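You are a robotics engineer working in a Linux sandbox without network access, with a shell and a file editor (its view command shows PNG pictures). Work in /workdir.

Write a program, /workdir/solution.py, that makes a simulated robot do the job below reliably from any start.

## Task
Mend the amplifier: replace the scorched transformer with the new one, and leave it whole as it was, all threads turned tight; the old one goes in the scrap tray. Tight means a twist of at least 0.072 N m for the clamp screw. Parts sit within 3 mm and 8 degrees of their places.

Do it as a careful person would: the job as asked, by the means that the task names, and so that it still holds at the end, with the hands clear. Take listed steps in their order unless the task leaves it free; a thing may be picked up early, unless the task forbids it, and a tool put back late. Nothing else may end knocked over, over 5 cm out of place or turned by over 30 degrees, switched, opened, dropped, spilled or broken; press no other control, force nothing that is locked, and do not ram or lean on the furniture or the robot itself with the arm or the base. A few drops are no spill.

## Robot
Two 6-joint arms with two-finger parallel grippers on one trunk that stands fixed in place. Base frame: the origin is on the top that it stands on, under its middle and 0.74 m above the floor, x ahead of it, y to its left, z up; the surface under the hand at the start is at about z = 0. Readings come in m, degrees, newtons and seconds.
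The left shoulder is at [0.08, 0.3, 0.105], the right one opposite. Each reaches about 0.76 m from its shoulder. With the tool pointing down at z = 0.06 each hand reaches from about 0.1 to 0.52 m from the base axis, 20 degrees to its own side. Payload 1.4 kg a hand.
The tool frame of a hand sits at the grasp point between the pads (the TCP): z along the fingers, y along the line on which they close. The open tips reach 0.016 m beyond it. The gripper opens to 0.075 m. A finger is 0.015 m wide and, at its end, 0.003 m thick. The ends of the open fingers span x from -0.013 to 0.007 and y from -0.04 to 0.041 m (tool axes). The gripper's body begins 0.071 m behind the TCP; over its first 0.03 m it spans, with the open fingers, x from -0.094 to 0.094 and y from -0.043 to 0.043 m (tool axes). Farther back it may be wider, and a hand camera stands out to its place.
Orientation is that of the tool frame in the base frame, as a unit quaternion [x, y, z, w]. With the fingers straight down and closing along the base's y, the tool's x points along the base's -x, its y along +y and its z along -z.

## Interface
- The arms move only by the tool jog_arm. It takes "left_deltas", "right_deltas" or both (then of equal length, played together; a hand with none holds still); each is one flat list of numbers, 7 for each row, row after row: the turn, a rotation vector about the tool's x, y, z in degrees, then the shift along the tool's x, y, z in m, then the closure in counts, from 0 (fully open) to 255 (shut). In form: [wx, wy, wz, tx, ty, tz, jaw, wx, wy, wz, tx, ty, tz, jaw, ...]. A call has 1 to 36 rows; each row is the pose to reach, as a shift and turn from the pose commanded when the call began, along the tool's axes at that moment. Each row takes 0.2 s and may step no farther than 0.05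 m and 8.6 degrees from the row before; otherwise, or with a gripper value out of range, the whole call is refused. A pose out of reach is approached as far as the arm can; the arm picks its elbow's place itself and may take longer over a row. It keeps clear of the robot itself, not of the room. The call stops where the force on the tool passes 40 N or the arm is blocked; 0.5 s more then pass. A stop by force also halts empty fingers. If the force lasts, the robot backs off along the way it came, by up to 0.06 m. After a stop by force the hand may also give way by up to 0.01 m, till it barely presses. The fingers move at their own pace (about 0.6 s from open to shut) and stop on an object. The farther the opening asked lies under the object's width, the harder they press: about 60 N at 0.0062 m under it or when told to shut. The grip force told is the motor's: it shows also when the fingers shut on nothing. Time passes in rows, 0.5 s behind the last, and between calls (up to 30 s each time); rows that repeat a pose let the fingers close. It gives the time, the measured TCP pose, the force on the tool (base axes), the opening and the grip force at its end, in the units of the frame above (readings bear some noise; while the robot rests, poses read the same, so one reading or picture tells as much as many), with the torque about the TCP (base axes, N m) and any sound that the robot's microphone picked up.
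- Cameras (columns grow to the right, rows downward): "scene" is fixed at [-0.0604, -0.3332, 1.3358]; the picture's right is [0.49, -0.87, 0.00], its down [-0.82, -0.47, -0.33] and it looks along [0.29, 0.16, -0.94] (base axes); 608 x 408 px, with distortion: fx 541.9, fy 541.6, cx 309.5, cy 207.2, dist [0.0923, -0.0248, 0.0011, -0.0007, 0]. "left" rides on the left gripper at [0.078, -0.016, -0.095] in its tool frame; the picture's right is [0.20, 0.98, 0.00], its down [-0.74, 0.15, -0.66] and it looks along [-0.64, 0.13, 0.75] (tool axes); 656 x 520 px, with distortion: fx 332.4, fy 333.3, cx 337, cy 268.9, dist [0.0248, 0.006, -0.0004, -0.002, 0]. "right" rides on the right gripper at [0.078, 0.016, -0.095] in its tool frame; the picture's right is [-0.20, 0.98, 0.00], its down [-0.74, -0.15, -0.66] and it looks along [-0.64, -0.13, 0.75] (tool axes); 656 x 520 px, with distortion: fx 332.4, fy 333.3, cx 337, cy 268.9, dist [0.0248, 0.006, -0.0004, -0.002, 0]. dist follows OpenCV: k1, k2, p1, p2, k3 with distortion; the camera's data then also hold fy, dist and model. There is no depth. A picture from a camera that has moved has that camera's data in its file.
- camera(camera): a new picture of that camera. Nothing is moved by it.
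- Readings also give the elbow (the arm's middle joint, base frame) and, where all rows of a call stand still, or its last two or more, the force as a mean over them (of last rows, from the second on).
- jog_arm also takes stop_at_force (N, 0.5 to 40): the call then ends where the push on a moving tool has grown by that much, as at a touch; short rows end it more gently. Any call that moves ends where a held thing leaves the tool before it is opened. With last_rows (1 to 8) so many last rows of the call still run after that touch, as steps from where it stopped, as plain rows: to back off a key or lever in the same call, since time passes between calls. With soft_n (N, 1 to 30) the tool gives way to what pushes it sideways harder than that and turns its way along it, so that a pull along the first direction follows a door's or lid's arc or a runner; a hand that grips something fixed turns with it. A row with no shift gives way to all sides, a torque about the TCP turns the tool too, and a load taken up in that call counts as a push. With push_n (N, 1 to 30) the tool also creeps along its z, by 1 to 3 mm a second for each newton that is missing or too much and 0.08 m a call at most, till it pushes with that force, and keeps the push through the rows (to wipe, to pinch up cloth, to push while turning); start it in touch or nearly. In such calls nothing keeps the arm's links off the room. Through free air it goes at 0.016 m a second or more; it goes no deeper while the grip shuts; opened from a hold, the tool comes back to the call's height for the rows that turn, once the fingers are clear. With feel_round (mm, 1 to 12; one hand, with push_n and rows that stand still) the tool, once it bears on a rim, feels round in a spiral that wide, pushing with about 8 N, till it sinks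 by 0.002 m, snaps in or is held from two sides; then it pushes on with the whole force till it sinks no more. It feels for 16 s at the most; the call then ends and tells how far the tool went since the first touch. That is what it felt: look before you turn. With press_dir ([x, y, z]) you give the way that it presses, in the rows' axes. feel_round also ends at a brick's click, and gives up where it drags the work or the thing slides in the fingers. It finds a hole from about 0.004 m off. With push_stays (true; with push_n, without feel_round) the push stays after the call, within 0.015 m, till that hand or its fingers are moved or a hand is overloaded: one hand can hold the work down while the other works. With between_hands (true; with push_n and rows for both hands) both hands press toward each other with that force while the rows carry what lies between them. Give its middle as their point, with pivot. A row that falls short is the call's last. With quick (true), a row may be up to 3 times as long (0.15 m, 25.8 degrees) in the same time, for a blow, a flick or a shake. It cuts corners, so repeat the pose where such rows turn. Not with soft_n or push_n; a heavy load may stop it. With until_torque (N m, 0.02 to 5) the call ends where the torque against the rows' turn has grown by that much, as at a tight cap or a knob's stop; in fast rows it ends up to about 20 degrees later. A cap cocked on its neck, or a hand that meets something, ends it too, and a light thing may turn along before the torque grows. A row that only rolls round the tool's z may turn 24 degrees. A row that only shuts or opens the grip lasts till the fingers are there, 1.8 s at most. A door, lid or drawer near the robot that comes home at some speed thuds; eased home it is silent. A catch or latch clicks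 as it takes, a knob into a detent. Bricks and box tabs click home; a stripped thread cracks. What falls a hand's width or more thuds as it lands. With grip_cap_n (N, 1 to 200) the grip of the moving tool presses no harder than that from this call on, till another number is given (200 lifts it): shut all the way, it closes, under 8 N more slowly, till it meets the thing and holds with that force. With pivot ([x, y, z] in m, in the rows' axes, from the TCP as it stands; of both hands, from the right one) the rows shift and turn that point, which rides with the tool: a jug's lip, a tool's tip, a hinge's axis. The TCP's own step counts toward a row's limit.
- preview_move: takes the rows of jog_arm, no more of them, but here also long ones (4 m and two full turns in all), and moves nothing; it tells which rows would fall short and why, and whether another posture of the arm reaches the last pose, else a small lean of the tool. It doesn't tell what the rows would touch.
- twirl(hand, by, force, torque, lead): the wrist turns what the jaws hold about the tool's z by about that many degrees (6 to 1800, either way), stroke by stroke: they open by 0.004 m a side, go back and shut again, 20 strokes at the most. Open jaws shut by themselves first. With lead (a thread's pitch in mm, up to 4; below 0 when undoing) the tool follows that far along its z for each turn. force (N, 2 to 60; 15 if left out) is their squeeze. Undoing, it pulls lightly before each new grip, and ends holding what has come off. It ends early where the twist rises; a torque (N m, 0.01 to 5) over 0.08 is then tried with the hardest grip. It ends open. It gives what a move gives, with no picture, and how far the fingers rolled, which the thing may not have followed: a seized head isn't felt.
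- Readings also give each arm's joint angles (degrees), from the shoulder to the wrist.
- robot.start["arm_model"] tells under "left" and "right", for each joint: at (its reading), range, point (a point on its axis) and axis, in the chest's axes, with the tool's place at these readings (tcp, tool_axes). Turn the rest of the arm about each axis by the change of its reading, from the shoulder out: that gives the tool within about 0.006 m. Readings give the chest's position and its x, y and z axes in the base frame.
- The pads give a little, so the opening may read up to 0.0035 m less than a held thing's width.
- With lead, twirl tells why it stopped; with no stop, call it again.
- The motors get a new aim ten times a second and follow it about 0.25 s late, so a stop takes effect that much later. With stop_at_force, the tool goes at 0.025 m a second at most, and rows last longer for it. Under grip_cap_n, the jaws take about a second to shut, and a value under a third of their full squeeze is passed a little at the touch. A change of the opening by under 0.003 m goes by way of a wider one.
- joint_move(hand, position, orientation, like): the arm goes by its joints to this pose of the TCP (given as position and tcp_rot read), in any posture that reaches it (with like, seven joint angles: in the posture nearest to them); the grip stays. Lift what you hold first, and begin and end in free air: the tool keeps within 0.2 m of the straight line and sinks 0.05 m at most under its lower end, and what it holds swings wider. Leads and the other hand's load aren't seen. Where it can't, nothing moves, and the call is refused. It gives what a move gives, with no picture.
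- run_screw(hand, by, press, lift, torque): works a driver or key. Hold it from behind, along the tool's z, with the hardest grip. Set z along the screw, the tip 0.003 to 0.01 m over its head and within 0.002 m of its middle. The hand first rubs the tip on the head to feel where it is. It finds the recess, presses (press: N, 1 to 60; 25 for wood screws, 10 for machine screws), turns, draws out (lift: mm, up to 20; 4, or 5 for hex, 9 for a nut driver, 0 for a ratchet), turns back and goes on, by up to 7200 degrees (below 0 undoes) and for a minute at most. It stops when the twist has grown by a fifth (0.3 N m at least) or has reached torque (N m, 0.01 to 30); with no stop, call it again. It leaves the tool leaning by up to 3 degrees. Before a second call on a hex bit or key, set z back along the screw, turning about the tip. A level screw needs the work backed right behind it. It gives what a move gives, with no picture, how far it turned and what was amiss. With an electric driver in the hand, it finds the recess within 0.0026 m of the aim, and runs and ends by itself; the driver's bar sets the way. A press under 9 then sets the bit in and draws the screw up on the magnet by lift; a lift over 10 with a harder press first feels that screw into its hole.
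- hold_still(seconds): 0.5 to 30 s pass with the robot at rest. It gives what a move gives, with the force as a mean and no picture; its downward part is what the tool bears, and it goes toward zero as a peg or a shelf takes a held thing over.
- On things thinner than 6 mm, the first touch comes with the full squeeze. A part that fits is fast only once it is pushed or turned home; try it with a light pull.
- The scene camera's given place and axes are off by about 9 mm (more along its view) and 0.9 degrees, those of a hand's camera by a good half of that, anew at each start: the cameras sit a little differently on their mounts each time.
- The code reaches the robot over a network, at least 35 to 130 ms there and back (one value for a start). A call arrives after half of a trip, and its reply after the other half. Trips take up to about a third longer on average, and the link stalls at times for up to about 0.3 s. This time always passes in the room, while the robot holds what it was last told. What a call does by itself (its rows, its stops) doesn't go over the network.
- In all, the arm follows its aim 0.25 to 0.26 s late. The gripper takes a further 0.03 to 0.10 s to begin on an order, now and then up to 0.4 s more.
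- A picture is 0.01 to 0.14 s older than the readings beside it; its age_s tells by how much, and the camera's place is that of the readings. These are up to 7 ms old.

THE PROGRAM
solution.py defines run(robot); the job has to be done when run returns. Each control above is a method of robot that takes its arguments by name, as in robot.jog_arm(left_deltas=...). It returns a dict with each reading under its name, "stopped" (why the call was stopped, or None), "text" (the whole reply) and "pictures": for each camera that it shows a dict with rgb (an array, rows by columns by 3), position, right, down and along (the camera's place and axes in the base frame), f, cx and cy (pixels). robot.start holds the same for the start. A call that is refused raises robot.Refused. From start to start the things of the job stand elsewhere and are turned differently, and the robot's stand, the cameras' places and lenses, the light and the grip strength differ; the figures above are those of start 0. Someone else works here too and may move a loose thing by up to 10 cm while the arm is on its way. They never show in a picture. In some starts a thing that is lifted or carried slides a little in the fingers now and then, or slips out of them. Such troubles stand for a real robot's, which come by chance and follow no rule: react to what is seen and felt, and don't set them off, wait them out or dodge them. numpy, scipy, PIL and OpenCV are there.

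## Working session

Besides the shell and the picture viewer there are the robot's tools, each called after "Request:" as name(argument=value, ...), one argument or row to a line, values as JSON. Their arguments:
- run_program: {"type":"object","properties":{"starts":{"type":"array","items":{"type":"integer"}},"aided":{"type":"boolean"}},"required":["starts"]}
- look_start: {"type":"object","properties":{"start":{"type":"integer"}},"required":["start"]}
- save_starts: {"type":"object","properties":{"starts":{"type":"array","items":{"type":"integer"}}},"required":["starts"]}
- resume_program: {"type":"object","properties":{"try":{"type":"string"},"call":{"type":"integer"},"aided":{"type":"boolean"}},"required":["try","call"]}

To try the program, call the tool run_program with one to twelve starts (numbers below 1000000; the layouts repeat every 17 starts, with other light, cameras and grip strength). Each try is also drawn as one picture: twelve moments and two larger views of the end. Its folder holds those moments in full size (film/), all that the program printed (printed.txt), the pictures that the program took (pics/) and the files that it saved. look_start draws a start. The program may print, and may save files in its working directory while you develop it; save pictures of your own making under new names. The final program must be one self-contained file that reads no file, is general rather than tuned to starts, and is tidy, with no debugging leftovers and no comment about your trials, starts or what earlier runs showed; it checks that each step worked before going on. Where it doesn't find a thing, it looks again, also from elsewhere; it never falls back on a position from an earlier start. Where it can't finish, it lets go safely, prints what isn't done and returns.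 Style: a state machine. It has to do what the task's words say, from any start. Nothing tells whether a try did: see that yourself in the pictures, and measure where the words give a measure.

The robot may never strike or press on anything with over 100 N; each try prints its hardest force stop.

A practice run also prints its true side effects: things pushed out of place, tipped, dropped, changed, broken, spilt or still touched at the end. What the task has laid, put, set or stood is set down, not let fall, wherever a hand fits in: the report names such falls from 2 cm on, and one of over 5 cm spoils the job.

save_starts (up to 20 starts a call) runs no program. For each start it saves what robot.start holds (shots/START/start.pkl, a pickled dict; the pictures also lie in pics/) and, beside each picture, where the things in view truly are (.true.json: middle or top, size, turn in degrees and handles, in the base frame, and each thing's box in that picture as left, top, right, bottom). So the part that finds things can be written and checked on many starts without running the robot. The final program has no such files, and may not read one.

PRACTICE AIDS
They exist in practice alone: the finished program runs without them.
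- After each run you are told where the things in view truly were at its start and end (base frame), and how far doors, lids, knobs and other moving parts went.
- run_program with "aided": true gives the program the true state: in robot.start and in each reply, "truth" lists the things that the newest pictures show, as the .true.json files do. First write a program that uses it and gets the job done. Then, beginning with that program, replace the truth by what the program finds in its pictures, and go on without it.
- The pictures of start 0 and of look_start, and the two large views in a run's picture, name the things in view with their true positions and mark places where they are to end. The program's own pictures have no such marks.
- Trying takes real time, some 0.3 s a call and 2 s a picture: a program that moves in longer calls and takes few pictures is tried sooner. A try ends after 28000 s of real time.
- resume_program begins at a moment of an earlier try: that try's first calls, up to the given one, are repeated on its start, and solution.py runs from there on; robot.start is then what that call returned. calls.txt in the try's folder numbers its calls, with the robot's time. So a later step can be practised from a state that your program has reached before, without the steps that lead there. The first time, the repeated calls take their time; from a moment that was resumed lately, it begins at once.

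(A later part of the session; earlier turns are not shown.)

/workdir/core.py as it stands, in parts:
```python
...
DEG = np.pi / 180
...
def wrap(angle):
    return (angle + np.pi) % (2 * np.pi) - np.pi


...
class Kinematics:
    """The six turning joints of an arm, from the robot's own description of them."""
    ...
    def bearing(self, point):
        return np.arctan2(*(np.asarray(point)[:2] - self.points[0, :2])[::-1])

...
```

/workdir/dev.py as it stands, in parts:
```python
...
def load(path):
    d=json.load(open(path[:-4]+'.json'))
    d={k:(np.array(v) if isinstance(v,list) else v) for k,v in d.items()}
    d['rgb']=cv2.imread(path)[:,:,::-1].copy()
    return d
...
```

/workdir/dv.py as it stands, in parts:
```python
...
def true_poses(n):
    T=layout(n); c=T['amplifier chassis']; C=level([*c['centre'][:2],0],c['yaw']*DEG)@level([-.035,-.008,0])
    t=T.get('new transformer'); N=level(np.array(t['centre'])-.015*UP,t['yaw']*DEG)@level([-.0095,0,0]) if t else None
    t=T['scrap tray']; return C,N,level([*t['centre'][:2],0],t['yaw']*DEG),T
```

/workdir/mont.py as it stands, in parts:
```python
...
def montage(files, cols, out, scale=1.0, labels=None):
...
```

```bash
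cd /workdir && python3 -c "
import json
for c in ('scene','right','left'):
    d=json.load(open(f'shots/11/pics/000_{c}.true.json'))
    for t in (d if isinstance(d,list) else d['things']): print(c,t)
"; ls runs; ls runs/012_start11 | head -50; cat runs/014_start11/log.txt | cut -c1-400 | head -40
```

```text
scene {'name': 'amplifier chassis', 'centre': [0.287, -0.157, 0.031], 'size': [0.26, 0.17, 0.062], 'yaw': -86.0, 'tilt': 0, 'foot_top_z': [0.0, 0.062], 'box': [255, 149, 417, 290]}
scene {'name': 'new transformer', 'centre': [0.381, -0.412, 0.024], 'size': [0.077, 0.058, 0.03], 'yaw': 41.0, 'tilt': 0, 'foot_top_z': [0.009, 0.039], 'box': [412, 122, 442, 153]}
scene {'name': 'clamp disc', 'centre': [0.276, -0.122, 0.053], 'size': [0.048, 0.048, 0.014], 'yaw': -86.0, 'tilt': 0, 'foot_top_z': [0.046, 0.06], 'box': [309, 212, 336, 238]}
scene {'name': 'clamp screw', 'centre': [0.276, -0.122, 0.052], 'size': [0.009, 0.009, 0.024], 'yaw': -86.0, 'tilt': 0, 'foot_top_z': [0.04, 0.064], 'box': [321, 221, 326, 226]}
scene {'name': 'scorched transformer', 'centre': [0.277, -0.132, 0.037], 'size': [0.077, 0.058, 0.03], 'yaw': -86.0, 'tilt': 0, 'foot_top_z': [0.022, 0.052], 'box': [307, 212, 347, 245]}
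scene {'name': 'scrap', 'top': [0.377, 0.147, 0.004], 'size': [0.144, 0.194], 'yaw': -97.0}
scene {'name': 'yellow test lead', 'centre': [0.32, 0.32, 0.003], 'corners': [[0.23, 0.347, 0.007], [0.23, 0.293, 0.007], [0.387, 0.3, 0.002], [0.394, 0.34, 0.002]], 'top_z': 0.007, 'box': [62, 264, 117, 356]}
scene {'name': 'leaflet', 'centre': [0.558, -0.181, 0.133], 'size': [0.42, 0.193, 0.265], 'yaw': -90.0, 'tilt': 0, 'foot_top_z': [0.0, 0.265], 'box': [161, -1, 400, 182]}
scene {'name': 'scrap tray', 'centre': [0.377, 0.147, 0.015], 'size': [0.15, 0.2, 0.03], 'yaw': -97.0, 'tilt': 0, 'foot_top_z': [0.0, 0.03], 'box': [120, 181, 221, 300]}
scene {'name': 'red test lead', 'centre': [0.319, 0.43, 0.003], 'corners': [[0.23, 0.457, 0.007], [0.23, 0.403, 0.007], [0.393, 0.41, 0.002], [0.39, 0.447, 0.002]], 'top_z': 0.007, 'box': [1, 309, 6, 320]}
scene {'name': 'spares board', 'centre': [0.298, -0.424, 0.011], 'size': [0.19, 0.28, 0.021], 'yaw': -94.0, 'tilt': 0, 'foot_top_z': [0.0, 0.021], 'box': [383, 110, 528, 248]}
scene {'name': 'yellow plug', 'centre': [0.196, 0.293, 0.007], 'size': [0.014, 0.014, 0.072], 'yaw': -90.0, 'tilt': 90, 'foot_top_z': [0.0, 0.014], 'box': [112, 342, 129, 383]}
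scene {'name': 'yellow plug', 'centre': [0.196, 0.347, 0.007], 'size': [0.014, 0.014, 0.072], 'yaw': -90.0, 'tilt': 90, 'foot_top_z': [0.0, 0.014], 'box': [82, 355, 92, 367]}
scene {'name': 'cross screwdriver', 'centre': [0.293, -0.486, 0.024], 'size': [0.204, 0.034, 0.031], 'yaw': -4.0, 'tilt': 0, 'foot_top_z': [0.009, 0.04], 'handles': [[0.237, -0.481, 0.024]], 'box': [496, 179, 514, 204]}
scene {'name': 'red plug', 'centre': [0.206, 0.457, 0.007], 'size': [0.014, 0.014, 0.052], 'yaw': -90.0, 'tilt': 90, 'foot_top_z': [0.0, 0.014], 'box': [12, 387, 27, 415]}
scene {'name': 'blue test lead', 'centre': [0.319, -0.61, 0.003], 'corners': [[0.23, -0.583, 0.007], [0.23, -0.637, 0.007], [0.386, -0.629, 0.002], [0.389, -0.587, 0.002]], 'top_z': 0.007, 'box': [519, 104, 564, 171]}
right {'name': 'amplifier chassis', 'centre': [0.287, -0.157, 0.031], 'size': [0.26, 0.17, 0.062], 'yaw': -86.0, 'tilt': 0, 'foot_top_z': [0.0, 0.062], 'box': [319, -9, 685, 150]}
right {'name': 'new transformer', 'centre': [0.381, -0.412, 0.024], 'size': [0.077, 0.058, 0.03], 'yaw': 41.0, 'tilt': 0, 'foot_top_z': [0.009, 0.039], 'box': [65, 105, 213, 219]}
right {'name': 'clamp disc', 'centre': [0.276, -0.122, 0.053], 'size': [0.048, 0.048, 0.014], 'yaw': -86.0, 'tilt': 0, 'foot_top_z': [0.046, 0.06]}
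right {'name': 'clamp screw', 'centre': [0.276, -0.122, 0.052], 'size': [0.009, 0.009, 0.024], 'yaw': -86.0, 'tilt': 0, 'foot_top_z': [0.04, 0.064]}
right {'name': 'scorched transformer', 'centre': [0.277, -0.132, 0.037], 'size': [0.077, 0.058, 0.03], 'yaw': -86.0, 'tilt': 0, 'foot_top_z': [0.022, 0.052]}
right {'name': 'scrap', 'top': [0.377, 0.147, 0.004], 'size': [0.144, 0.194], 'yaw': -97.0}
right {'name': 'yellow test lead', 'centre': [0.32, 0.32, 0.003], 'corners': [[0.23, 0.347, 0.007], [0.23, 0.293, 0.007], [0.387, 0.3, 0.002], [0.394, 0.34, 0.002]], 'top_z': 0.007}
right {'name': 'leaflet', 'centre': [0.558, -0.181, 0.133], 'size': [0.42, 0.193, 0.265], 'yaw': -90.0, 'tilt': 0, 'foot_top_z': [0.0, 0.265], 'box': [232, 164, 685, 547]}
right {'name': 'scrap tray', 'centre': [0.377, 0.147, 0.015], 'size': [0.15, 0.2, 0.03], 'yaw': -97.0, 'tilt': 0, 'foot_top_z': [0.0, 0.03]}
right {'name': 'red test lead', 'centre': [0.319, 0.43, 0.003], 'corners': [[0.23, 0.457, 0.007], [0.23, 0.403, 0.007], [0.393, 0.41, 0.002], [0.39, 0.447, 0.002]], 'top_z': 0.007}
right {'name': 'spares board', 'centre': [0.298, -0.424, 0.011], 'size': [0.19, 0.28, 0.021], 'yaw': -94.0, 'tilt': 0, 'foot_top_z': [0.0, 0.021], 'box': [-16, -12, 287, 249]}
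right {'name': 'yellow plug', 'centre': [0.196, 0.293, 0.007], 'size': [0.014, 0.014, 0.072], 'yaw': -90.0, 'tilt': 90, 'foot_top_z': [0.0, 0.014]}
right {'name': 'yellow plug', 'centre': [0.196, 0.347, 0.007], 'size': [0.014, 0.014, 0.072], 'yaw': -90.0, 'tilt': 90, 'foot_top_z': [0.0, 0.014]}
right {'name': 'cross screwdriver', 'centre': [0.293, -0.486, 0.024], 'size': [0.204, 0.034, 0.031], 'yaw': -4.0, 'tilt': 0, 'foot_top_z': [0.009, 0.04], 'handles': [[0.237, -0.481, 0.024]], 'box': [-9, 123, 54, 205]}
right {'name': 'red plug', 'centre': [0.206, 0.457, 0.007], 'size': [0.014, 0.014, 0.052], 'yaw': -90.0, 'tilt': 90, 'foot_top_z': [0.0, 0.014]}
right {'name': 'blue test lead', 'centre': [0.319, -0.61, 0.003], 'corners': [[0.23, -0.583, 0.007], [0.23, -0.637, 0.007], [0.386, -0.629, 0.002], [0.389, -0.587, 0.002]], 'top_z': 0.007}
left {'name': 'amplifier chassis', 'centre': [0.287, -0.157, 0.031], 'size': [0.26, 0.17, 0.062], 'yaw': -86.0, 'tilt': 0, 'foot_top_z': [0.0, 0.062]}
left {'name': 'new transformer', 'centre': [0.381, -0.412, 0.024], 'size': [0.077, 0.058, 0.03], 'yaw': 41.0, 'tilt': 0, 'foot_top_z': [0.009, 0.039]}
left {'name': 'clamp disc', 'centre': [0.276, -0.122, 0.053], 'size': [0.048, 0.048, 0.014], 'yaw': -86.0, 'tilt': 0, 'foot_top_z': [0.046, 0.06]}
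left {'name': 'clamp screw', 'centre': [0.276, -0.122, 0.052], 'size': [0.009, 0.009, 0.024], 'yaw': -86.0, 'tilt': 0, 'foot_top_z': [0.04, 0.064]}
left {'name': 'scorched transformer', 'centre': [0.277, -0.132, 0.037], 'size': [0.077, 0.058, 0.03], 'yaw': -86.0, 'tilt': 0, 'foot_top_z': [0.022, 0.052]}
left {'name': 'scrap', 'top': [0.377, 0.147, 0.004], 'size': [0.144, 0.194], 'yaw': -97.0}
left {'name': 'yellow test lead', 'centre': [0.32, 0.32, 0.003], 'corners': [[0.23, 0.347, 0.007], [0.23, 0.293, 0.007], [0.387, 0.3, 0.002], [0.394, 0.34, 0.002]], 'top_z': 0.007, 'box': [343, -1, 478, 140]}
left {'name': 'leaflet', 'centre': [0.558, -0.181, 0.133], 'size': [0.42, 0.193, 0.265], 'yaw': -90.0, 'tilt': 0, 'foot_top_z': [0.0, 0.265], 'box': [-7, 243, 38, 316]}
left {'name': 'scrap tray', 'centre': [0.377, 0.147, 0.015], 'size': [0.15, 0.2, 0.03], 'yaw': -97.0, 'tilt': 0, 'foot_top_z': [0.0, 0.03], 'box': [-16, -12, 231, 230]}
left {'name': 'red test lead', 'centre': [0.319, 0.43, 0.003], 'corners': [[0.23, 0.457, 0.007], [0.23, 0.403, 0.007], [0.393, 0.41, 0.002], [0.39, 0.447, 0.002]], 'top_z': 0.007, 'box': [501, -9, 685, 169]}
left {'name': 'spares board', 'centre': [0.298, -0.424, 0.011], 'size': [0.19, 0.28, 0.021], 'yaw': -94.0, 'tilt': 0, 'foot_top_z': [0.0, 0.021]}
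left {'name': 'yellow plug', 'centre': [0.196, 0.293, 0.007], 'size': [0.014, 0.014, 0.072], 'yaw': -90.0, 'tilt': 90, 'foot_top_z': [0.0, 0.014]}
left {'name': 'yellow plug', 'centre': [0.196, 0.347, 0.007], 'size': [0.014, 0.014, 0.072], 'yaw': -90.0, 'tilt': 90, 'foot_top_z': [0.0, 0.014]}
left {'name': 'cross screwdriver', 'centre': [0.293, -0.486, 0.024], 'size': [0.204, 0.034, 0.031], 'yaw': -4.0, 'tilt': 0, 'foot_top_z': [0.009, 0.04], 'handles': [[0.237, -0.481, 0.024]]}
left {'name': 'red plug', 'centre': [0.206, 0.457, 0.007], 'size': [0.014, 0.014, 0.052], 'yaw': -90.0, 'tilt': 90, 'foot_top_z': [0.0, 0.014]}
left {'name': 'blue test lead', 'centre': [0.319, -0.61, 0.003], 'corners': [[0.23, -0.583, 0.007], [0.23, -0.637, 0.007], [0.386, -0.629, 0.002], [0.389, -0.587, 0.002]], 'top_z': 0.007}
002_start0
003_start0
003_start11
006_start11
007_start11
008_start11
009_start11
010_start11
011_start11
012_start11
013_start11
014_start11
arm0.pkl
arm1.pkl
arm2.pkl
arm3.pkl
arm4.pkl
arm5.pkl
arm6.pkl
arm7.pkl
arm8.pkl
arm_disc.pkl
calls.txt
film
film.png
k00_h40.pkl
k00_h40.png
k01_h18.pkl
k01_h18.png
k02_h0.pkl
k02_h0.png
k03_h0.pkl
k03_h0.png
k04_gripped.pkl
k04_gripped.png
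k05_over.pkl
k05_over.png
k06_s15.pkl
k06_s15.png
k07_s15.pkl
k07_s15.png
k08_s9.pkl
k08_s9.png
k09_s9.pkl
k09_s9.png
k10_s4.pkl
k10_s4.png
k11_s1.pkl
k11_s1.png
k12_s0.pkl
k12_s0.png
k13_up.pkl
k13_up.png
k14_screw0.pkl
k14_screw0.png
k15_screw1.pkl
k15_screw1.png
k16_screw2.pkl
k16_screw2.png
k17_screw3.pkl
k17_screw3.png
k18_screw4.pkl
 sight  159 0.94 miss [-0.08  0.64  0.23  0.27 -0.06  0.02] tip [-0.18 -0.1  61.09] axis [0.36 0.25]
 sight  154 0.91 miss [ 0.37  0.12  0.04  0.12 -0.17  0.01] tip [ 0.53  0.   60.71] axis [ 0.25 -0.08]
shut time_s: 638.1 | right_position: [0.2763, -0.1188, 0.0788] | right_ft_force: [-1.2, 1.7, 1.1] | right_mean force: [-0.21, 0.91, 0.81] | right_torque: [-0.17, 0.03, -0.03] | right_width: 0.0072 | right_gripper_force: 54.5
turned 0.075 42.6 time_s: 639.2 | right_position: [0.2757, -0.1183, 0.0791] | right_ft_force: [1.5, 1.9, 2.9] | right_torque: [0.15, -0.12, -0.08] | right_width: 0.0072 | right_gripper_force: 53.9 | stopped in row 2 (right hand): the torque grew by the amount asked; the commanded pose is now the measured one
time_s: 640.8 | right_position: [0.2757, -0.1184, 0.079] | right_ft_force: [1.3, 1.2, 2.7] | right_mean force: [1.43, 1.74, 1.82] | right_torque: [-0.02, 0.0, -0.07] | right_width: 0.0072 | right_gripper_force: 54.0
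[('clamp disc', [0.276, -0.122, 0.053], -90.0, 0), ('clamp screw', [0.276, -0.122, 0.052], 58.0, 0)]
 sight  160 0.92 miss [-0.6   0.35  0.13  0.13 -0.01  0.05] tip [ 0.34  1.79 61.44] axis [ 0.17 -0.04]
 sight  156 0.91 miss [ 0.06  0.38  0.09  0.1  -0.12 -0.02] tip [ 0.61 -0.51 60.2 ] axis [-0.02  0.14]
 sight  154 0.91 miss [ 0.3  -0.25 -0.21  0.05 -0.02  0.01] tip [-1.06 -0.13 61.4 ] axis [-0.28 -0.11]
shut time_s: 647.8 | right_position: [0.2761, -0.1171, 0.0797] | right_ft_force: [0.0, 0.2, 0.1] | right_mean force: [-0.31, -0.12, 0.28] | right_torque: [0.0, -0.02, -0.01] | right_width: 0.0076 | right_gripper_force: 54.1
turned 0.1 42.7 time_s: 648.9 | right_position: [0.276, -0.117, 0.0796] | right_ft_force: [0.1, -0.1, 0.8] | right_torque: [0.17, 0.0, -0.07] | right_width: 0.0076 | right_gripper_force: 53.9 | stopped in row 2 (right hand): the torque grew by the amount asked; the commanded pose is now the measured one
time_s: 650.5 | right_position: [0.276, -0.117, 0.0796] | right_ft_force: [-0.5, 1.0, 0.0] | right_mean force: [0.15, 0.66, 0.58] | right_torque: [-0.06, 0.02, -0.06] | right_width: 0.0076 | right_gripper_force: 53.5
[('clamp disc', [0.276, -0.122, 0.053], -90.0, 0), ('clamp screw', [0.276, -0.122, 0.052], 58.0, 0)]
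 sight  156 0.92 miss [-0.08  0.48  0.11  0.09 -0.06 -0.03] tip [ 0.34  0.23 61.39] axis [0.08 0.05]
 sight  156 0.91 miss [-0.02  0.04  0.41  0.07 -0.02 -0.  ] tip [ 0.23 -0.71 60.28] axis [ 0.17 -0.1 ]
 sight  155 0.92 miss [ 0.21  0.06 -0.16  0.13 -0.01  0.  ] tip [-1.22  0.83 61.46] axis [0.02 0.1 ]
shut time_s: 657.3 | right_position: [0.2762, -0.1172, 0.0797] | right_ft_force: [1.1, 1.0, 0.5] | right_mean force: [0.62, 1.76, 0.61] | right_torque: [-0.02, 0.02, 0.01] | right_width: 0.0076 | right_gripper_force: 53.9
turned 0.14 41.8 time_s: 658.4 | right_position: [0.2759, -0.1169, 0.0796] | right_ft_force: [1.8, 3.0, 2.2] | right_torque: [-0.05, 0.05, -0.09] | right_width: 0.0072 | right_gripper_force: 53.9 | stopped in row 3 (right hand): the torque grew by the amount asked; the commanded pose is now the measured one
time_s: 660.1 | right_position: [0.2759, -0.117, 0.0796] | right_ft_force: [0.7, 2.0, 2.1] | right_mean force: [1.41, 1.94, 1.72] | right_torque: [-0.03, 0.05, -0.08] | right_width: 0.0072 | right_gripper_force: 54.1
[('clamp disc', [0.276, -0.122, 0.053], -90.0, 0), ('clamp screw', [0.276, -0.122, 0.052], 58.0, 0)]
 sight  158 0.91 miss [-0.15  0.43  0.1   0.09 -0.01  0.13] tip [ 1.34  0.28 61.68] axis [ 0.38 -0.12]
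 sight  152 0.89 miss [-0.04 -0.18  0.15  0.11 -0.05 -0.09] tip [ 0.15  0.42 60.7 ] axis [-0.    0.16]
shut time_s: 665.8 | right_position: [0.2754, -0.1169, 0.0788] | right_ft_force: [-0.9, -0.7, 0.1] | right_mean force: [-0.73, -1.58, -0.1] | right_torque: [-0.09, 0.03, -0.04] | right_width: 0.0072 | right_gripper_force: 54.1
turned 0.2 38.1 time_s: 667.4 | right_position: [0.276, -0.1177, 0.0789] | right_ft_force: [0.8, 0.9, 0.2] | right_torque: [-0.1, -0.03, -0.01] | right_width: 0.0072 | right_gripper_force: 54.3 | stopped in row 3 (right hand): the torque grew by the amount asked; the commanded pose is now the measured one
time_s: 669.0 | right_position: [0.276, -0.1177, 0.0789] | right_ft_force: [0.6, 1.1, 1.1] | right_mean force: [0.76, 1.26, 0.52] | right_torque: [-0.02, 0.02, 0.01] | right_width: 0.0072 | right_gripper_force: 54.3
[('clamp disc', [0.276, -0.122, 0.053], -90.0, 0), ('clamp screw', [0.276, -0.122, 0.052], 54.0, 0)]
 sight  156 0.91 miss [-0.24  0.71  0.17  0.15 -0.03  0.03] tip [ 0.35  0.38 61.24] axis [0.39 0.09]
 sight  154 0.9 miss [ 0.19 -0.01 -0.06  0.06 -0.12 -0.04] tip [ 0.59 -0.02 60.19] axis [0.19 0.3 ]
 sight  156 0.92 miss [ 0.16  0.13 -0.31  0.06 -0.06 -0.04] tip [-0.85 -0.19 61.08] axis [-0.51 -0.19]
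shut time_s: 676.0 | right_position: [0.2761, -0.1171, 0.0794] | right_ft_force: [0.3, 0.4, 0.1] | right_mean force: [-0.23, 0.02, 0.22] | right_torque: [0.0, -0.01, 0.0] | right_width: 0.0076 | right_gripper_force: 54.2
turned 0.3 -44.5 time_s: 686.7 | right_position: [0.2792, -0.1195, 0.0774] | right_ft_force: [-1.4, -0.7, -0.8] | right_torque: [0.09, 0.04, 0.21] | right_width: 0.0076 | right_gripper_force: 54.1
time_s: 688.3 | right_position: [0.2792, -0.1194, 0.0774] | right_ft_force: [-2.0, -0.7, -0.2] | right_mean force: [-1.55, -0.64, 0.14] | right_torque: [0.05, -0.21, 0.16] | right_width: 0.0076 | right_gripper_force: 54.2
[('clamp disc', [0.276, -0.122, 0.053], -91.0, 0), ('clamp screw', [0.276, -0.122, 0.052], 29.0, 0)]
 sight  155 0.89 miss [ 0.01  1.17  0.51  0.54 -0.24  0.19] tip [ 1.69  0.35 61.67] axis [ 0.46 -0.52]
 sight  156 0.91 miss [-0.23  0.09 -0.24  0.04  0.11 -0.12] tip [-0.27 -0.18 60.99] axis [0.1  0.02]
time_s: 705.4 | right_position: [0.2758, -0.1177, 0.0796] | right_ft_force: [1.1, 0.2, 1.1] | right_mean force: [0.84, 0.74, 0.76] | right_torque: [-0.02, 0.02, -0.03] | right_width: 0.0144 | right_gripper_force: 0.0 | fingers rolled: 0.0 | strokes: 2 | stopped: the twist at the wrist rose to the torque asked for
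[('clamp disc', [0.276, -0.122, 0.053], -91.0, 0), ('clamp screw', [0.276, -0.122, 0.052], 28.0, 0)]
```

View /workdir/start0/pics/000_scene.png

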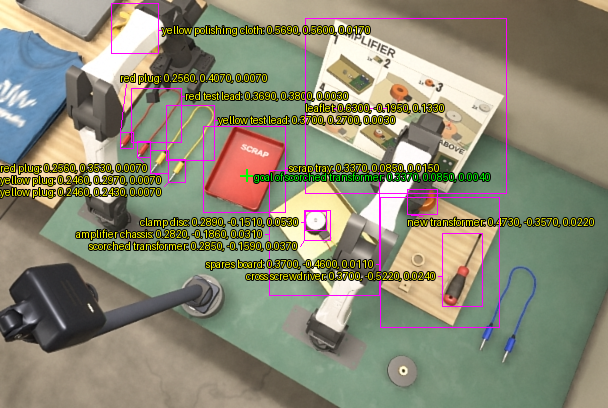

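```bash
cd /workdir && for d in runs/0{08,09,10,11,12,13}_start11; do echo == $d; ls $d | grep -v '^k' | tr '\n' ' '; done; cat mont.py; cat r7.py; cat r8.py
```

```text
== runs/008_start11
arm10.pkl arm11.pkl arm12.pkl arm13.pkl arm14.pkl arm15.pkl arm16.pkl arm9.pkl calls.txt film film.png held10.pkl held11.pkl held12.pkl held13.pkl held14.pkl held15.pkl held16.pkl held9.pkl log.txt pics printed.txt solution.py == runs/009_start11
arm.pkl calls.txt film film.png log.txt pics printed.txt solution.py == runs/010_start11
arm.pkl arm_seat.pkl calls.txt film film.png log.txt pics printed.txt solution.py == runs/011_start11
arm.pkl arm_over.pkl calls.txt film film.png log.txt pics printed.txt solution.py == runs/012_start11
arm0.pkl arm1.pkl arm2.pkl arm3.pkl arm4.pkl arm5.pkl arm6.pkl arm7.pkl arm8.pkl arm_disc.pkl calls.txt film film.png log.txt pics printed.txt solution.py == runs/013_start11
arm.pkl calls.txt film film.png log.txt pics printed.txt solution.py import sys, cv2, numpy as np
def montage(files, cols, out, scale=1.0, labels=None):
    ims=[cv2.imread(f) if isinstance(f,str) else f for f in files]
    ims=[cv2.resize(i,None,fx=scale,fy=scale,interpolation=cv2.INTER_CUBIC if scale>1 else cv2.INTER_AREA) for i in ims]
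    h=max(i.shape[0] for i in ims); w=max(i.shape[1] for i in ims)
    rows=(len(ims)+cols-1)//cols
    M=np.zeros((rows*h,cols*w,3),np.uint8)
    for k,i in enumerate(ims):
        r,c=divmod(k,cols); M[r*h:r*h+i.shape[0],c*w:c*w+i.shape[1]]=i
        if labels: cv2.putText(M,str(labels[k]),(c*w+5,r*h+18),0,0.55,(255,0,255),2)
    cv2.imwrite(out,M)
if __name__=='__main__':
    out=sys.argv[1]; cols=int(sys.argv[2]); sc=float(sys.argv[3]); fs=sys.argv[4:]
    montage(fs,cols,out,sc,[f.split('/')[-1][:-4] for f in fs])
from r6 import *
A=[kload(f) for f in sorted(glob.glob('runs/009_start11/k*.pkl'))]; B=[kload(f) for f in sorted(glob.glob('runs/012_start11/k*.pkl'))]
seat=lambda p:p.chassis.raised(.06); park=lambda p:p.chassis@level([-.0615,-.042,.036])
inh=A[2].hand.inv@seat(A[2]); inh2=B[4].hand.inv@park(B[4])
cases=[(A[0],seat(A[0])),(A[1],seat(A[1]))]+[(bare(A[i]),A[i].hand@inh) for i in (2,4,5)]+[(A[11],park(A[11]))]+[(B[i],park(B[i])) for i in (0,1,3)]+[(bare(B[i]),B[i].hand@inh2) for i in (4,5,8)]+[(bare(B[12]),seat(B[12])),(B[13],seat(B[13]))]
def mk(cue,side):
    def f(eye):
        o=Outline(eye/MM); e=o.eye; d=unit(e*[1,1,0])
        if not side: o.circle([0,0,0],23.67,np.array(cue),60)
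        else:
            o.circle([0,0,-.7],23.3,np.array(cue),60,.6,keep=lambda s:s@e<24)
            o.circle([0,0,0],23.5,np.array(side),60,keep=lambda s:s@e>=24)
        o.rows[:,:3]*=MM; return o
    return f
V={'old':mk([0,0,-3.3,0],0),'gb':mk([0,4,-4,0],0),'gbc':mk([2,3,-5,1],0),'mix':mk([3,3,-6,1],[3,3,-6,1])}
for p,r in cases:
    out=[]
    for k,sh in V.items():
        f=Fit([(p,p.camera)],sh,r,spread(.005,.5*DEG),(6,4,3,3)); out.append(f'{f.hits}/{f.shown} {np.round(f.pose.minus(r)[:3]*1e3,1)}')
    print(p.name.ljust(12),*[o.ljust(28) for o in out])
montage([draw(p,[(V['gbc'],Fit([(p,p.camera)],V['gbc'],r,spread(.005,.5*DEG),(6,4,3,3)).pose)],2,(220,190,420,370)) for p,r in cases[:1]+cases[2:5]+cases[7:10]+cases[11:]],5,'view/a.png')
G=dict(R=28.9,rt=6.8,rb=5,pw=9.7,px=46.6,pz0=13.3,pz1=21,hole=0,hz=29,hr=12.8,keep=-.1)
C=[kload(f) for f in sorted(glob.glob('runs/010_start11/k*.pkl'))]
for p in A[12:15]+C[:2]+[bare(C[2])]:
    r=p.chassis.raised(DECK); f=Fit([(p,p.camera)],lambda e:make(G)(e,FROM_BLACK),r,spread(.005,3*DEG),(6,4,3,3)); print(p.name,f.hits,f.shown,f.pose.minus(r)*SC)
from dv import *
s=pickle.load(open('shots/0/start.pkl','rb')); p=Picture(s['pictures']['scene'])
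for uv,z in (((331,20),.265),((502,103),.265),((307,122),0),((462,192),0)):
    r=p.camera.R@p.rays([uv])[0]; print(p.camera.p+r*(z-p.camera.p[2])/r[2])
print(layout(0)['leaflet'])
for n in range(17):
    C,N,Y,T=true_poses(n); d=T.get('cross screwdriver')
    if d: 
        S=level(d['centre'],d['yaw']*DEG); print(n,(S.inv(N.p)[:2]*1e3).round(),end=' | ')
```

```bash
cd /workdir && for d in 009 010 011 012; do echo "== $d"; sed -n '/^def run(/,$p' runs/${d}_start11/solution.py; done
```

```text
== 009
def run(robot):
    a = restore(robot, '/workdir/runs/008_start11/arm16.pkl', 11)
    b = a.kinematics.bearing(a.chassis.p)
    C = lambda x, y, tip, h, lean=0: a.chassis @ hand_down([x*MM, y*MM, tip*MM+TIP], h*DEG, lean*DEG)
    n = [0]
    def see(tag, disc=False):
        p = sight(a, disc, tag=tag); keep(p, a, f'k{n[0]:02d}_{tag}'); n[0] += 1
        log(tag, things(robot, 'clamp', 'scorched'))
    a.move(a.pose.raised(.02)); a.grip(.062)
    a.swing(C(0,0,80,150)); sight(a); see('above', True)
    settle(a, lambda: C(0,0,64,150), n=2)
    settle(a, lambda: C(0,0,52.5,150), n=2); see('around', True)
    log(brief(a.grip(0, grip_cap_n=20))); see('gripped')
    log(brief(a.move(C(0,0,62,150), pace=.004, rests=1))); see('lift10')
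    log(brief(a.move(C(0,0,90,150), pace=.01, rests=1))); see('lift38')
    a.move(C(-62,-42,90,150)); sight(a, False)
    a.move(C(-62,-42,42,150), pace=.01); see('low')
    for tip in (34, 31, 29, 28):
        log(brief(a.move(C(-62,-42,tip,150), pace=.002, rests=2))); see(f'down{tip}')
    a.grip(.062); see('released')
    a.move(C(-62,-42,80,150)); see('parked'); 
    a.grip(.075)
    a.move(C(0,0,80,180)); see('bare'); 
    a.move(C(0,0,60,120)); see('bare2');
    a.move(C(0,0,60,180,25)); see('lean'); 
    save(a)
== 010
def run(robot):
    a = restore(robot, '/workdir/runs/009_start11/arm.pkl', 11)
    b = a.kinematics.bearing(a.chassis.p)
    C = lambda x, y, z, h, lean=0: a.chassis @ hand_down([x*MM, y*MM, z*MM], h*DEG, lean*DEG)
    n = [0]
    def see(tag, learn=True, keys=('scorched',)):
        p = sight(a, False, tag=tag) if learn else a.look()
        keep(p, a, f'k{n[0]:02d}_{tag}'); n[0] += 1
        log(tag, things(robot, *keys))
    a.move(C(0,0,75,160,20)); see('above')
    settle(a, lambda: C(0,0,70,160,20), n=2, disc=False)
    settle(a, lambda: C(0,0,44,160,20), n=2, disc=False); see('around')
    log(brief(a.grip(0, grip_cap_n=40))); see('gripped')
    for z in (47, 52, 60, 75, 100):
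        log(brief(a.move(C(0,0,z,160,20), pace=.003, rests=2))); see(f'lift{z}')
    t = np.array([.335,.13,0]); bt = a.kinematics.bearing(t)
    log(brief(a.swing(hand_down(t+.10*UP, bt, 20*DEG)))); see('tray', False)
    log(brief(a.move(hand_down(t+.045*UP, bt, 20*DEG), pace=.01))); see('tray', False)
    log(brief(a.move(hand_down(t+.015*UP, bt, 20*DEG), pace=.003, stop_at_force=6))); log(a.pose.p); see('trayd', False)
    log(brief(a.grip(.075))); see('rel', False)
    a.move(hand_down(t+.10*UP, bt, 20*DEG)); see('up', False)
    for x,y,z,h,l in ((0,0,110,180,5),(10,0,80,180,0),(15,0,70,120,0),(15,0,70,60,0),(20,0,70,20,0),(20,0,70,215,0),(25,0,65,90,15)):
        a.swing(C(x,y,z,h,l)); see('seat')
    save(a, 'arm_seat.pkl')
    a.move(a.pose.raised(.05))
    t = np.array([.374,-.418,0]); bt = a.kinematics.bearing(t)
    for z,h,l in ((.13,0,10),(.09,0,0),(.075,-45,0),(.075,-100,0),(.075,50,0),(.075,100,0),(.07,-100,15)):
        a.swing(hand_down(t+z*UP, bt+h*DEG, l*DEG)); see('new', False, ('new',))
    save(a)
== 011
def run(robot):
    a = restore(robot, '/workdir/runs/010_start11/arm.pkl', 11)
    n = [0]
    def ring(guess, sp, tag, reaches=(8,5,3,3), learn=False):
        p = a.look()
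        f = Fit([(p,p.camera)], transformer_outline, guess, sp, reaches)
        inh = a.pose.inv @ f.pose
        keep(p, a, f'k{n[0]:02d}_{tag}'); n[0] += 1
        if learn:
            p.hide((p.camera.inv @ f.pose)(cylinder(29,0,30)))
            fc = Fit([(p, p.camera)], chassis_outline, a.chassis, spread(.02, 3*DEG), (8,5,3,3))
            log(' sight', fc.hits, fc.shown, a.learn(p, fc)*SC)
        log(tag, f.hits, f.shown, 'inhand', inh.minus(G.inv)*SC, 'seat', (a.pose@inh).minus(seat())*SC, things(robot, 'new'))
        return inh
    seat = lambda: a.chassis.raised(DECK)
    G = hand_down([0,0,.009+TIP], 200*DEG)
    T = level([.3685,-.418,.009], 41*DEG)
    for h in (.045, .035, .0, .0):
        a.move(T.raised(h) @ G, rests=1)
        T = a.pose @ ring(T, spread(.01, 2*DEG), f'h{int(h*1e3)}')
    inh = a.pose.inv @ T
    log(brief(a.grip(0, grip_cap_n=40)))
    inh = ring(a.pose@inh, spread(.005, 2*DEG), 'gripped')
    a.move(a.pose.raised(.07), pace=.01)
    inh = ring(a.pose@inh, spread(.005, 2*DEG), 'lifted')
    a.swing(seat().raised(.06) @ inh.inv)
    inh = ring(a.pose@inh, spread(.005, 2*DEG), 'over', learn=True)
    save(a, 'arm_over.pkl')
    for h in (32, 28, 28, 18, 12, 12, 6, 2, 0, -1, -1):
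        log(brief(a.move(seat().raised(h*MM) @ inh.inv, pace=.003, rests=2)))
        inh = ring(a.pose@inh, spread(.005, 2*DEG), f's{h}', learn=True)
    log(brief(a.grip(.075)))
    ring(a.pose@inh, spread(.005, 2*DEG), 'open', learn=True)
    a.move(a.pose.raised(.04))
    ring(seat(), spread(.005, 2*DEG), 'up', learn=True)
    save(a)
== 012
def run(robot):
    a = restore(robot, '/workdir/runs/011_start11/arm.pkl', 11)
    b = a.kinematics.bearing(a.chassis.p)
    n = [0]
    def disc(guess, sp, tag, reaches=(8,5,3,3), learn=False):
        p = a.look()
        f = Fit([(p,p.camera)], disc_outline, guess, sp, reaches)
        inh = a.pose.inv @ f.pose
        keep(p, a, f'k{n[0]:02d}_{tag}'); n[0] += 1
        if learn:
            p.hide((p.camera.inv @ f.pose)(cylinder(24,-8,0)))
            fc = Fit([(p, p.camera)], chassis_outline, a.chassis, spread(.02, 3*DEG), (5,3,3))
            log(' sight', fc.hits, fc.shown, a.learn(p, fc)*SC)
        log(tag, f.hits, f.shown, 'inhand', inh.minus(G.inv)*SC, 'seat', (a.pose@inh).minus(seat())*SC, things(robot, 'clamp'))
        return inh
    seat = lambda: a.chassis.raised(DISC_TOP)
    G = hand_down([0,0,-.0075+TIP], 130*DEG)
    D = a.chassis @ level([-.0615,-.042,.036])
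    a.grip(.062)
    for h in (.04, .018, .0, .0):
        a.move(D.raised(h) @ G, rests=1)
        D = a.pose @ disc(level(D.p, D.yaw), spread(.01, .5*DEG), f'h{int(h*1e3)}')
    inh = a.pose.inv @ D
    log(brief(a.grip(0, grip_cap_n=25)))
    inh = disc(a.pose@inh, spread(.005, 1*DEG), 'gripped')
    a.move(a.pose.raised(.048), pace=.01)
    a.move(seat().raised(.022) @ inh.inv)
    inh = disc(a.pose@inh, spread(.005, 1*DEG), 'over', learn=True)
    for h in (15, 15, 9, 9, 4, 1, 0):
        log(brief(a.move(seat().raised(h*MM) @ inh.inv, pace=.003, rests=2)))
        inh = disc(a.pose@inh, spread(.005, 1*DEG), f's{h}', learn=True)
    log(brief(a.grip(.062)))
    a.move(a.pose.raised(.025))
    disc(seat(), spread(.005, 1*DEG), 'up', learn=True)
    a.grip(.018)
    at = lambda z, h: hand_down(a.chassis.p+(DISC_TOP+TIP+z)*UP, b+h*DEG)
    S = 90; z = .004
    a.move(at(.012, S)); sight(a)
    save(a, 'arm_disc.pkl'); log('CALL disc', a.reply['time_s'])
    for k in range(9):
        sight(a)
        settle(a, lambda: at(z, S), n=2, tol=.8*MM)
        keep(a.look(), a, f'k{n[0]:02d}_screw{k}'); n[0] += 1
        r = a.grip(0, grip_cap_n=20); log('shut', brief(r))
        r = a.follow([at(z-.0004*u, S-2*S*u) for u in np.arange(1,25)/24], until_torque=.1); log('turned', brief(r)); sight(a)
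        r = a.grip(.018); log(k, things(robot, 'clamp'))
        z = max(z-.0004, .0007)
        a.follow([at(z+.001, -S+2*S*u) for u in np.arange(1,10)/9], quick=True)
        save(a, f'arm{k}.pkl'); log('CALL', k, a.reply['time_s'])
```

View /workdir/start0/pics/000_right.png

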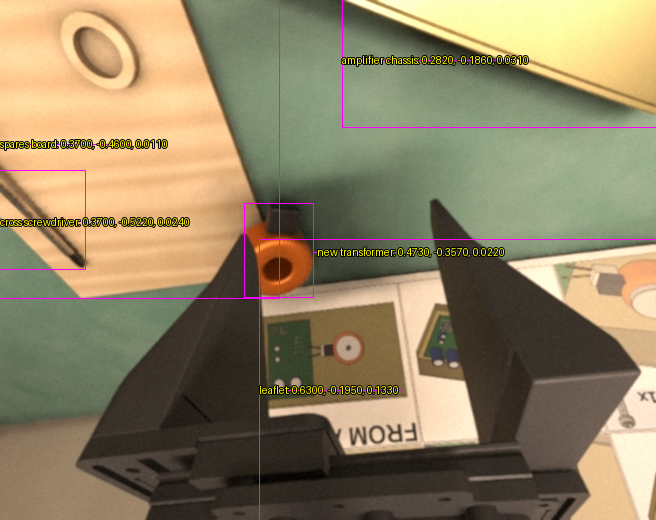

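```bash
cd /workdir && ls runs/010_start11/k*.png | tr '\n' ' '; python3 -c "
from dv import *
s=pickle.load(open('shots/0/start.pkl','rb')); print(s['arm_model']['right']['range'], s['arm_model']['right']['at'])
K=Kinematics(s,'right')
for n in range(17):
    C,N,Y,T=true_poses(n)
    f=lambda P:(round(np.hypot(*(P.p[:2]-K.points[0,:2])),2), round(K.bearing(P.p)/DEG), round(wrap(P.yaw-K.bearing(P.p))/DEG))
    print(n,*[tuple(float(v) for v in f(P)) for P in (C,N,Y)])
ims=[cv2.imread(f) for f in sorted(glob.glob('runs/010_start11/k*tray*.png'))[:2]+glob.glob('runs/010_start11/k*up.png')]+[cv2.imread(f'shots/{n}/pics/000_left.png')[::-1,::-1] for n in (1,4,7)]
montage(ims,3,'view/a.png',.7)
"
```

```text
runs/010_start11/k00_above.png runs/010_start11/k01_around.png runs/010_start11/k02_gripped.png runs/010_start11/k03_lift47.png runs/010_start11/k04_lift52.png runs/010_start11/k05_lift60.png runs/010_start11/k06_lift75.png runs/010_start11/k07_lift100.png runs/010_start11/k08_tray.png runs/010_start11/k09_tray.png runs/010_start11/k10_trayd.png runs/010_start11/k11_rel.png runs/010_start11/k12_up.png runs/010_start11/k13_seat.png runs/010_start11/k14_seat.png runs/010_start11/k15_seat.png runs/010_start11/k16_seat.png runs/010_start11/k17_seat.png runs/010_start11/k18_seat.png runs/010_start11/k19_seat.png runs/010_start11/k20_new.png runs/010_start11/k21_new.png runs/010_start11/k22_new.png runs/010_start11/k23_new.png runs/010_start11/k24_new.png runs/010_start11/k25_new.png runs/010_start11/k26_new.png [[-148.0, 173.0], [-88.0, 118.0], [0.0, 0.0], [2.0, 175.0], [-88.0, 88.0], [2.0, 178.0], [-118.0, 118.0]] [0.24, 24.92, 0.0, 72.76, 82.28, 89.86, 0.47]
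0 (0.27, 33.0, -148.0) (0.43, -8.0, 164.0) (0.47, 54.0, -136.0)
1 (0.3, 45.0, -131.0) (0.3, -13.0, 2.0) (0.49, 62.0, -153.0)
2 (0.28, 34.0, -144.0) (0.33, -19.0, 42.0) (0.51, 53.0, -169.0)
3 (0.37, 38.0, -130.0) (0.31, -8.0, 46.0) (0.49, 64.0, -152.0)
4 (0.3, 54.0, -97.0) (0.34, -1.0, 12.0) (0.59, 59.0, -158.0)
5 (0.24, 41.0, -132.0) (0.34, -8.0, 99.0) (0.5, 50.0, -119.0)
6 (0.24, 23.0, -104.0) (0.34, -38.0, -3.0) (0.4, 56.0, -141.0)
7 (0.28, 45.0, -152.0) (0.26, -21.0, -151.0) (0.51, 61.0, -128.0)
8 (0.25, 34.0, -108.0) (0.41, 8.0, 60.0) (0.49, 53.0, -160.0)
9 (0.38, 35.0, -124.0) (0.23, 51.0, -43.0) (0.5, 62.0, -133.0)
10 (0.24, 48.0, -132.0) (0.41, -9.0, 54.0) (0.48, 55.0, -159.0)
11 (0.28, 39.0, -125.0) (0.34, -21.0, 62.0) (0.55, 55.0, -152.0)
12 (0.23, 34.0, -81.0) (0.35, -25.0, -116.0) (0.5, 51.0, -145.0)
13 (0.37, 21.0, -112.0) (0.21, 2.0, 144.0) (0.52, 53.0, -125.0)
14 (0.25, 49.0, -133.0) (0.35, 0.0, 93.0) (0.46, 59.0, -147.0)
15 (0.37, 37.0, -139.0) (0.31, -6.0, 47.0) (0.52, 61.0, -127.0)
16 (0.29, 46.0, -159.0) (0.36, -17.0, 160.0) (0.53, 59.0, -145.0)
```

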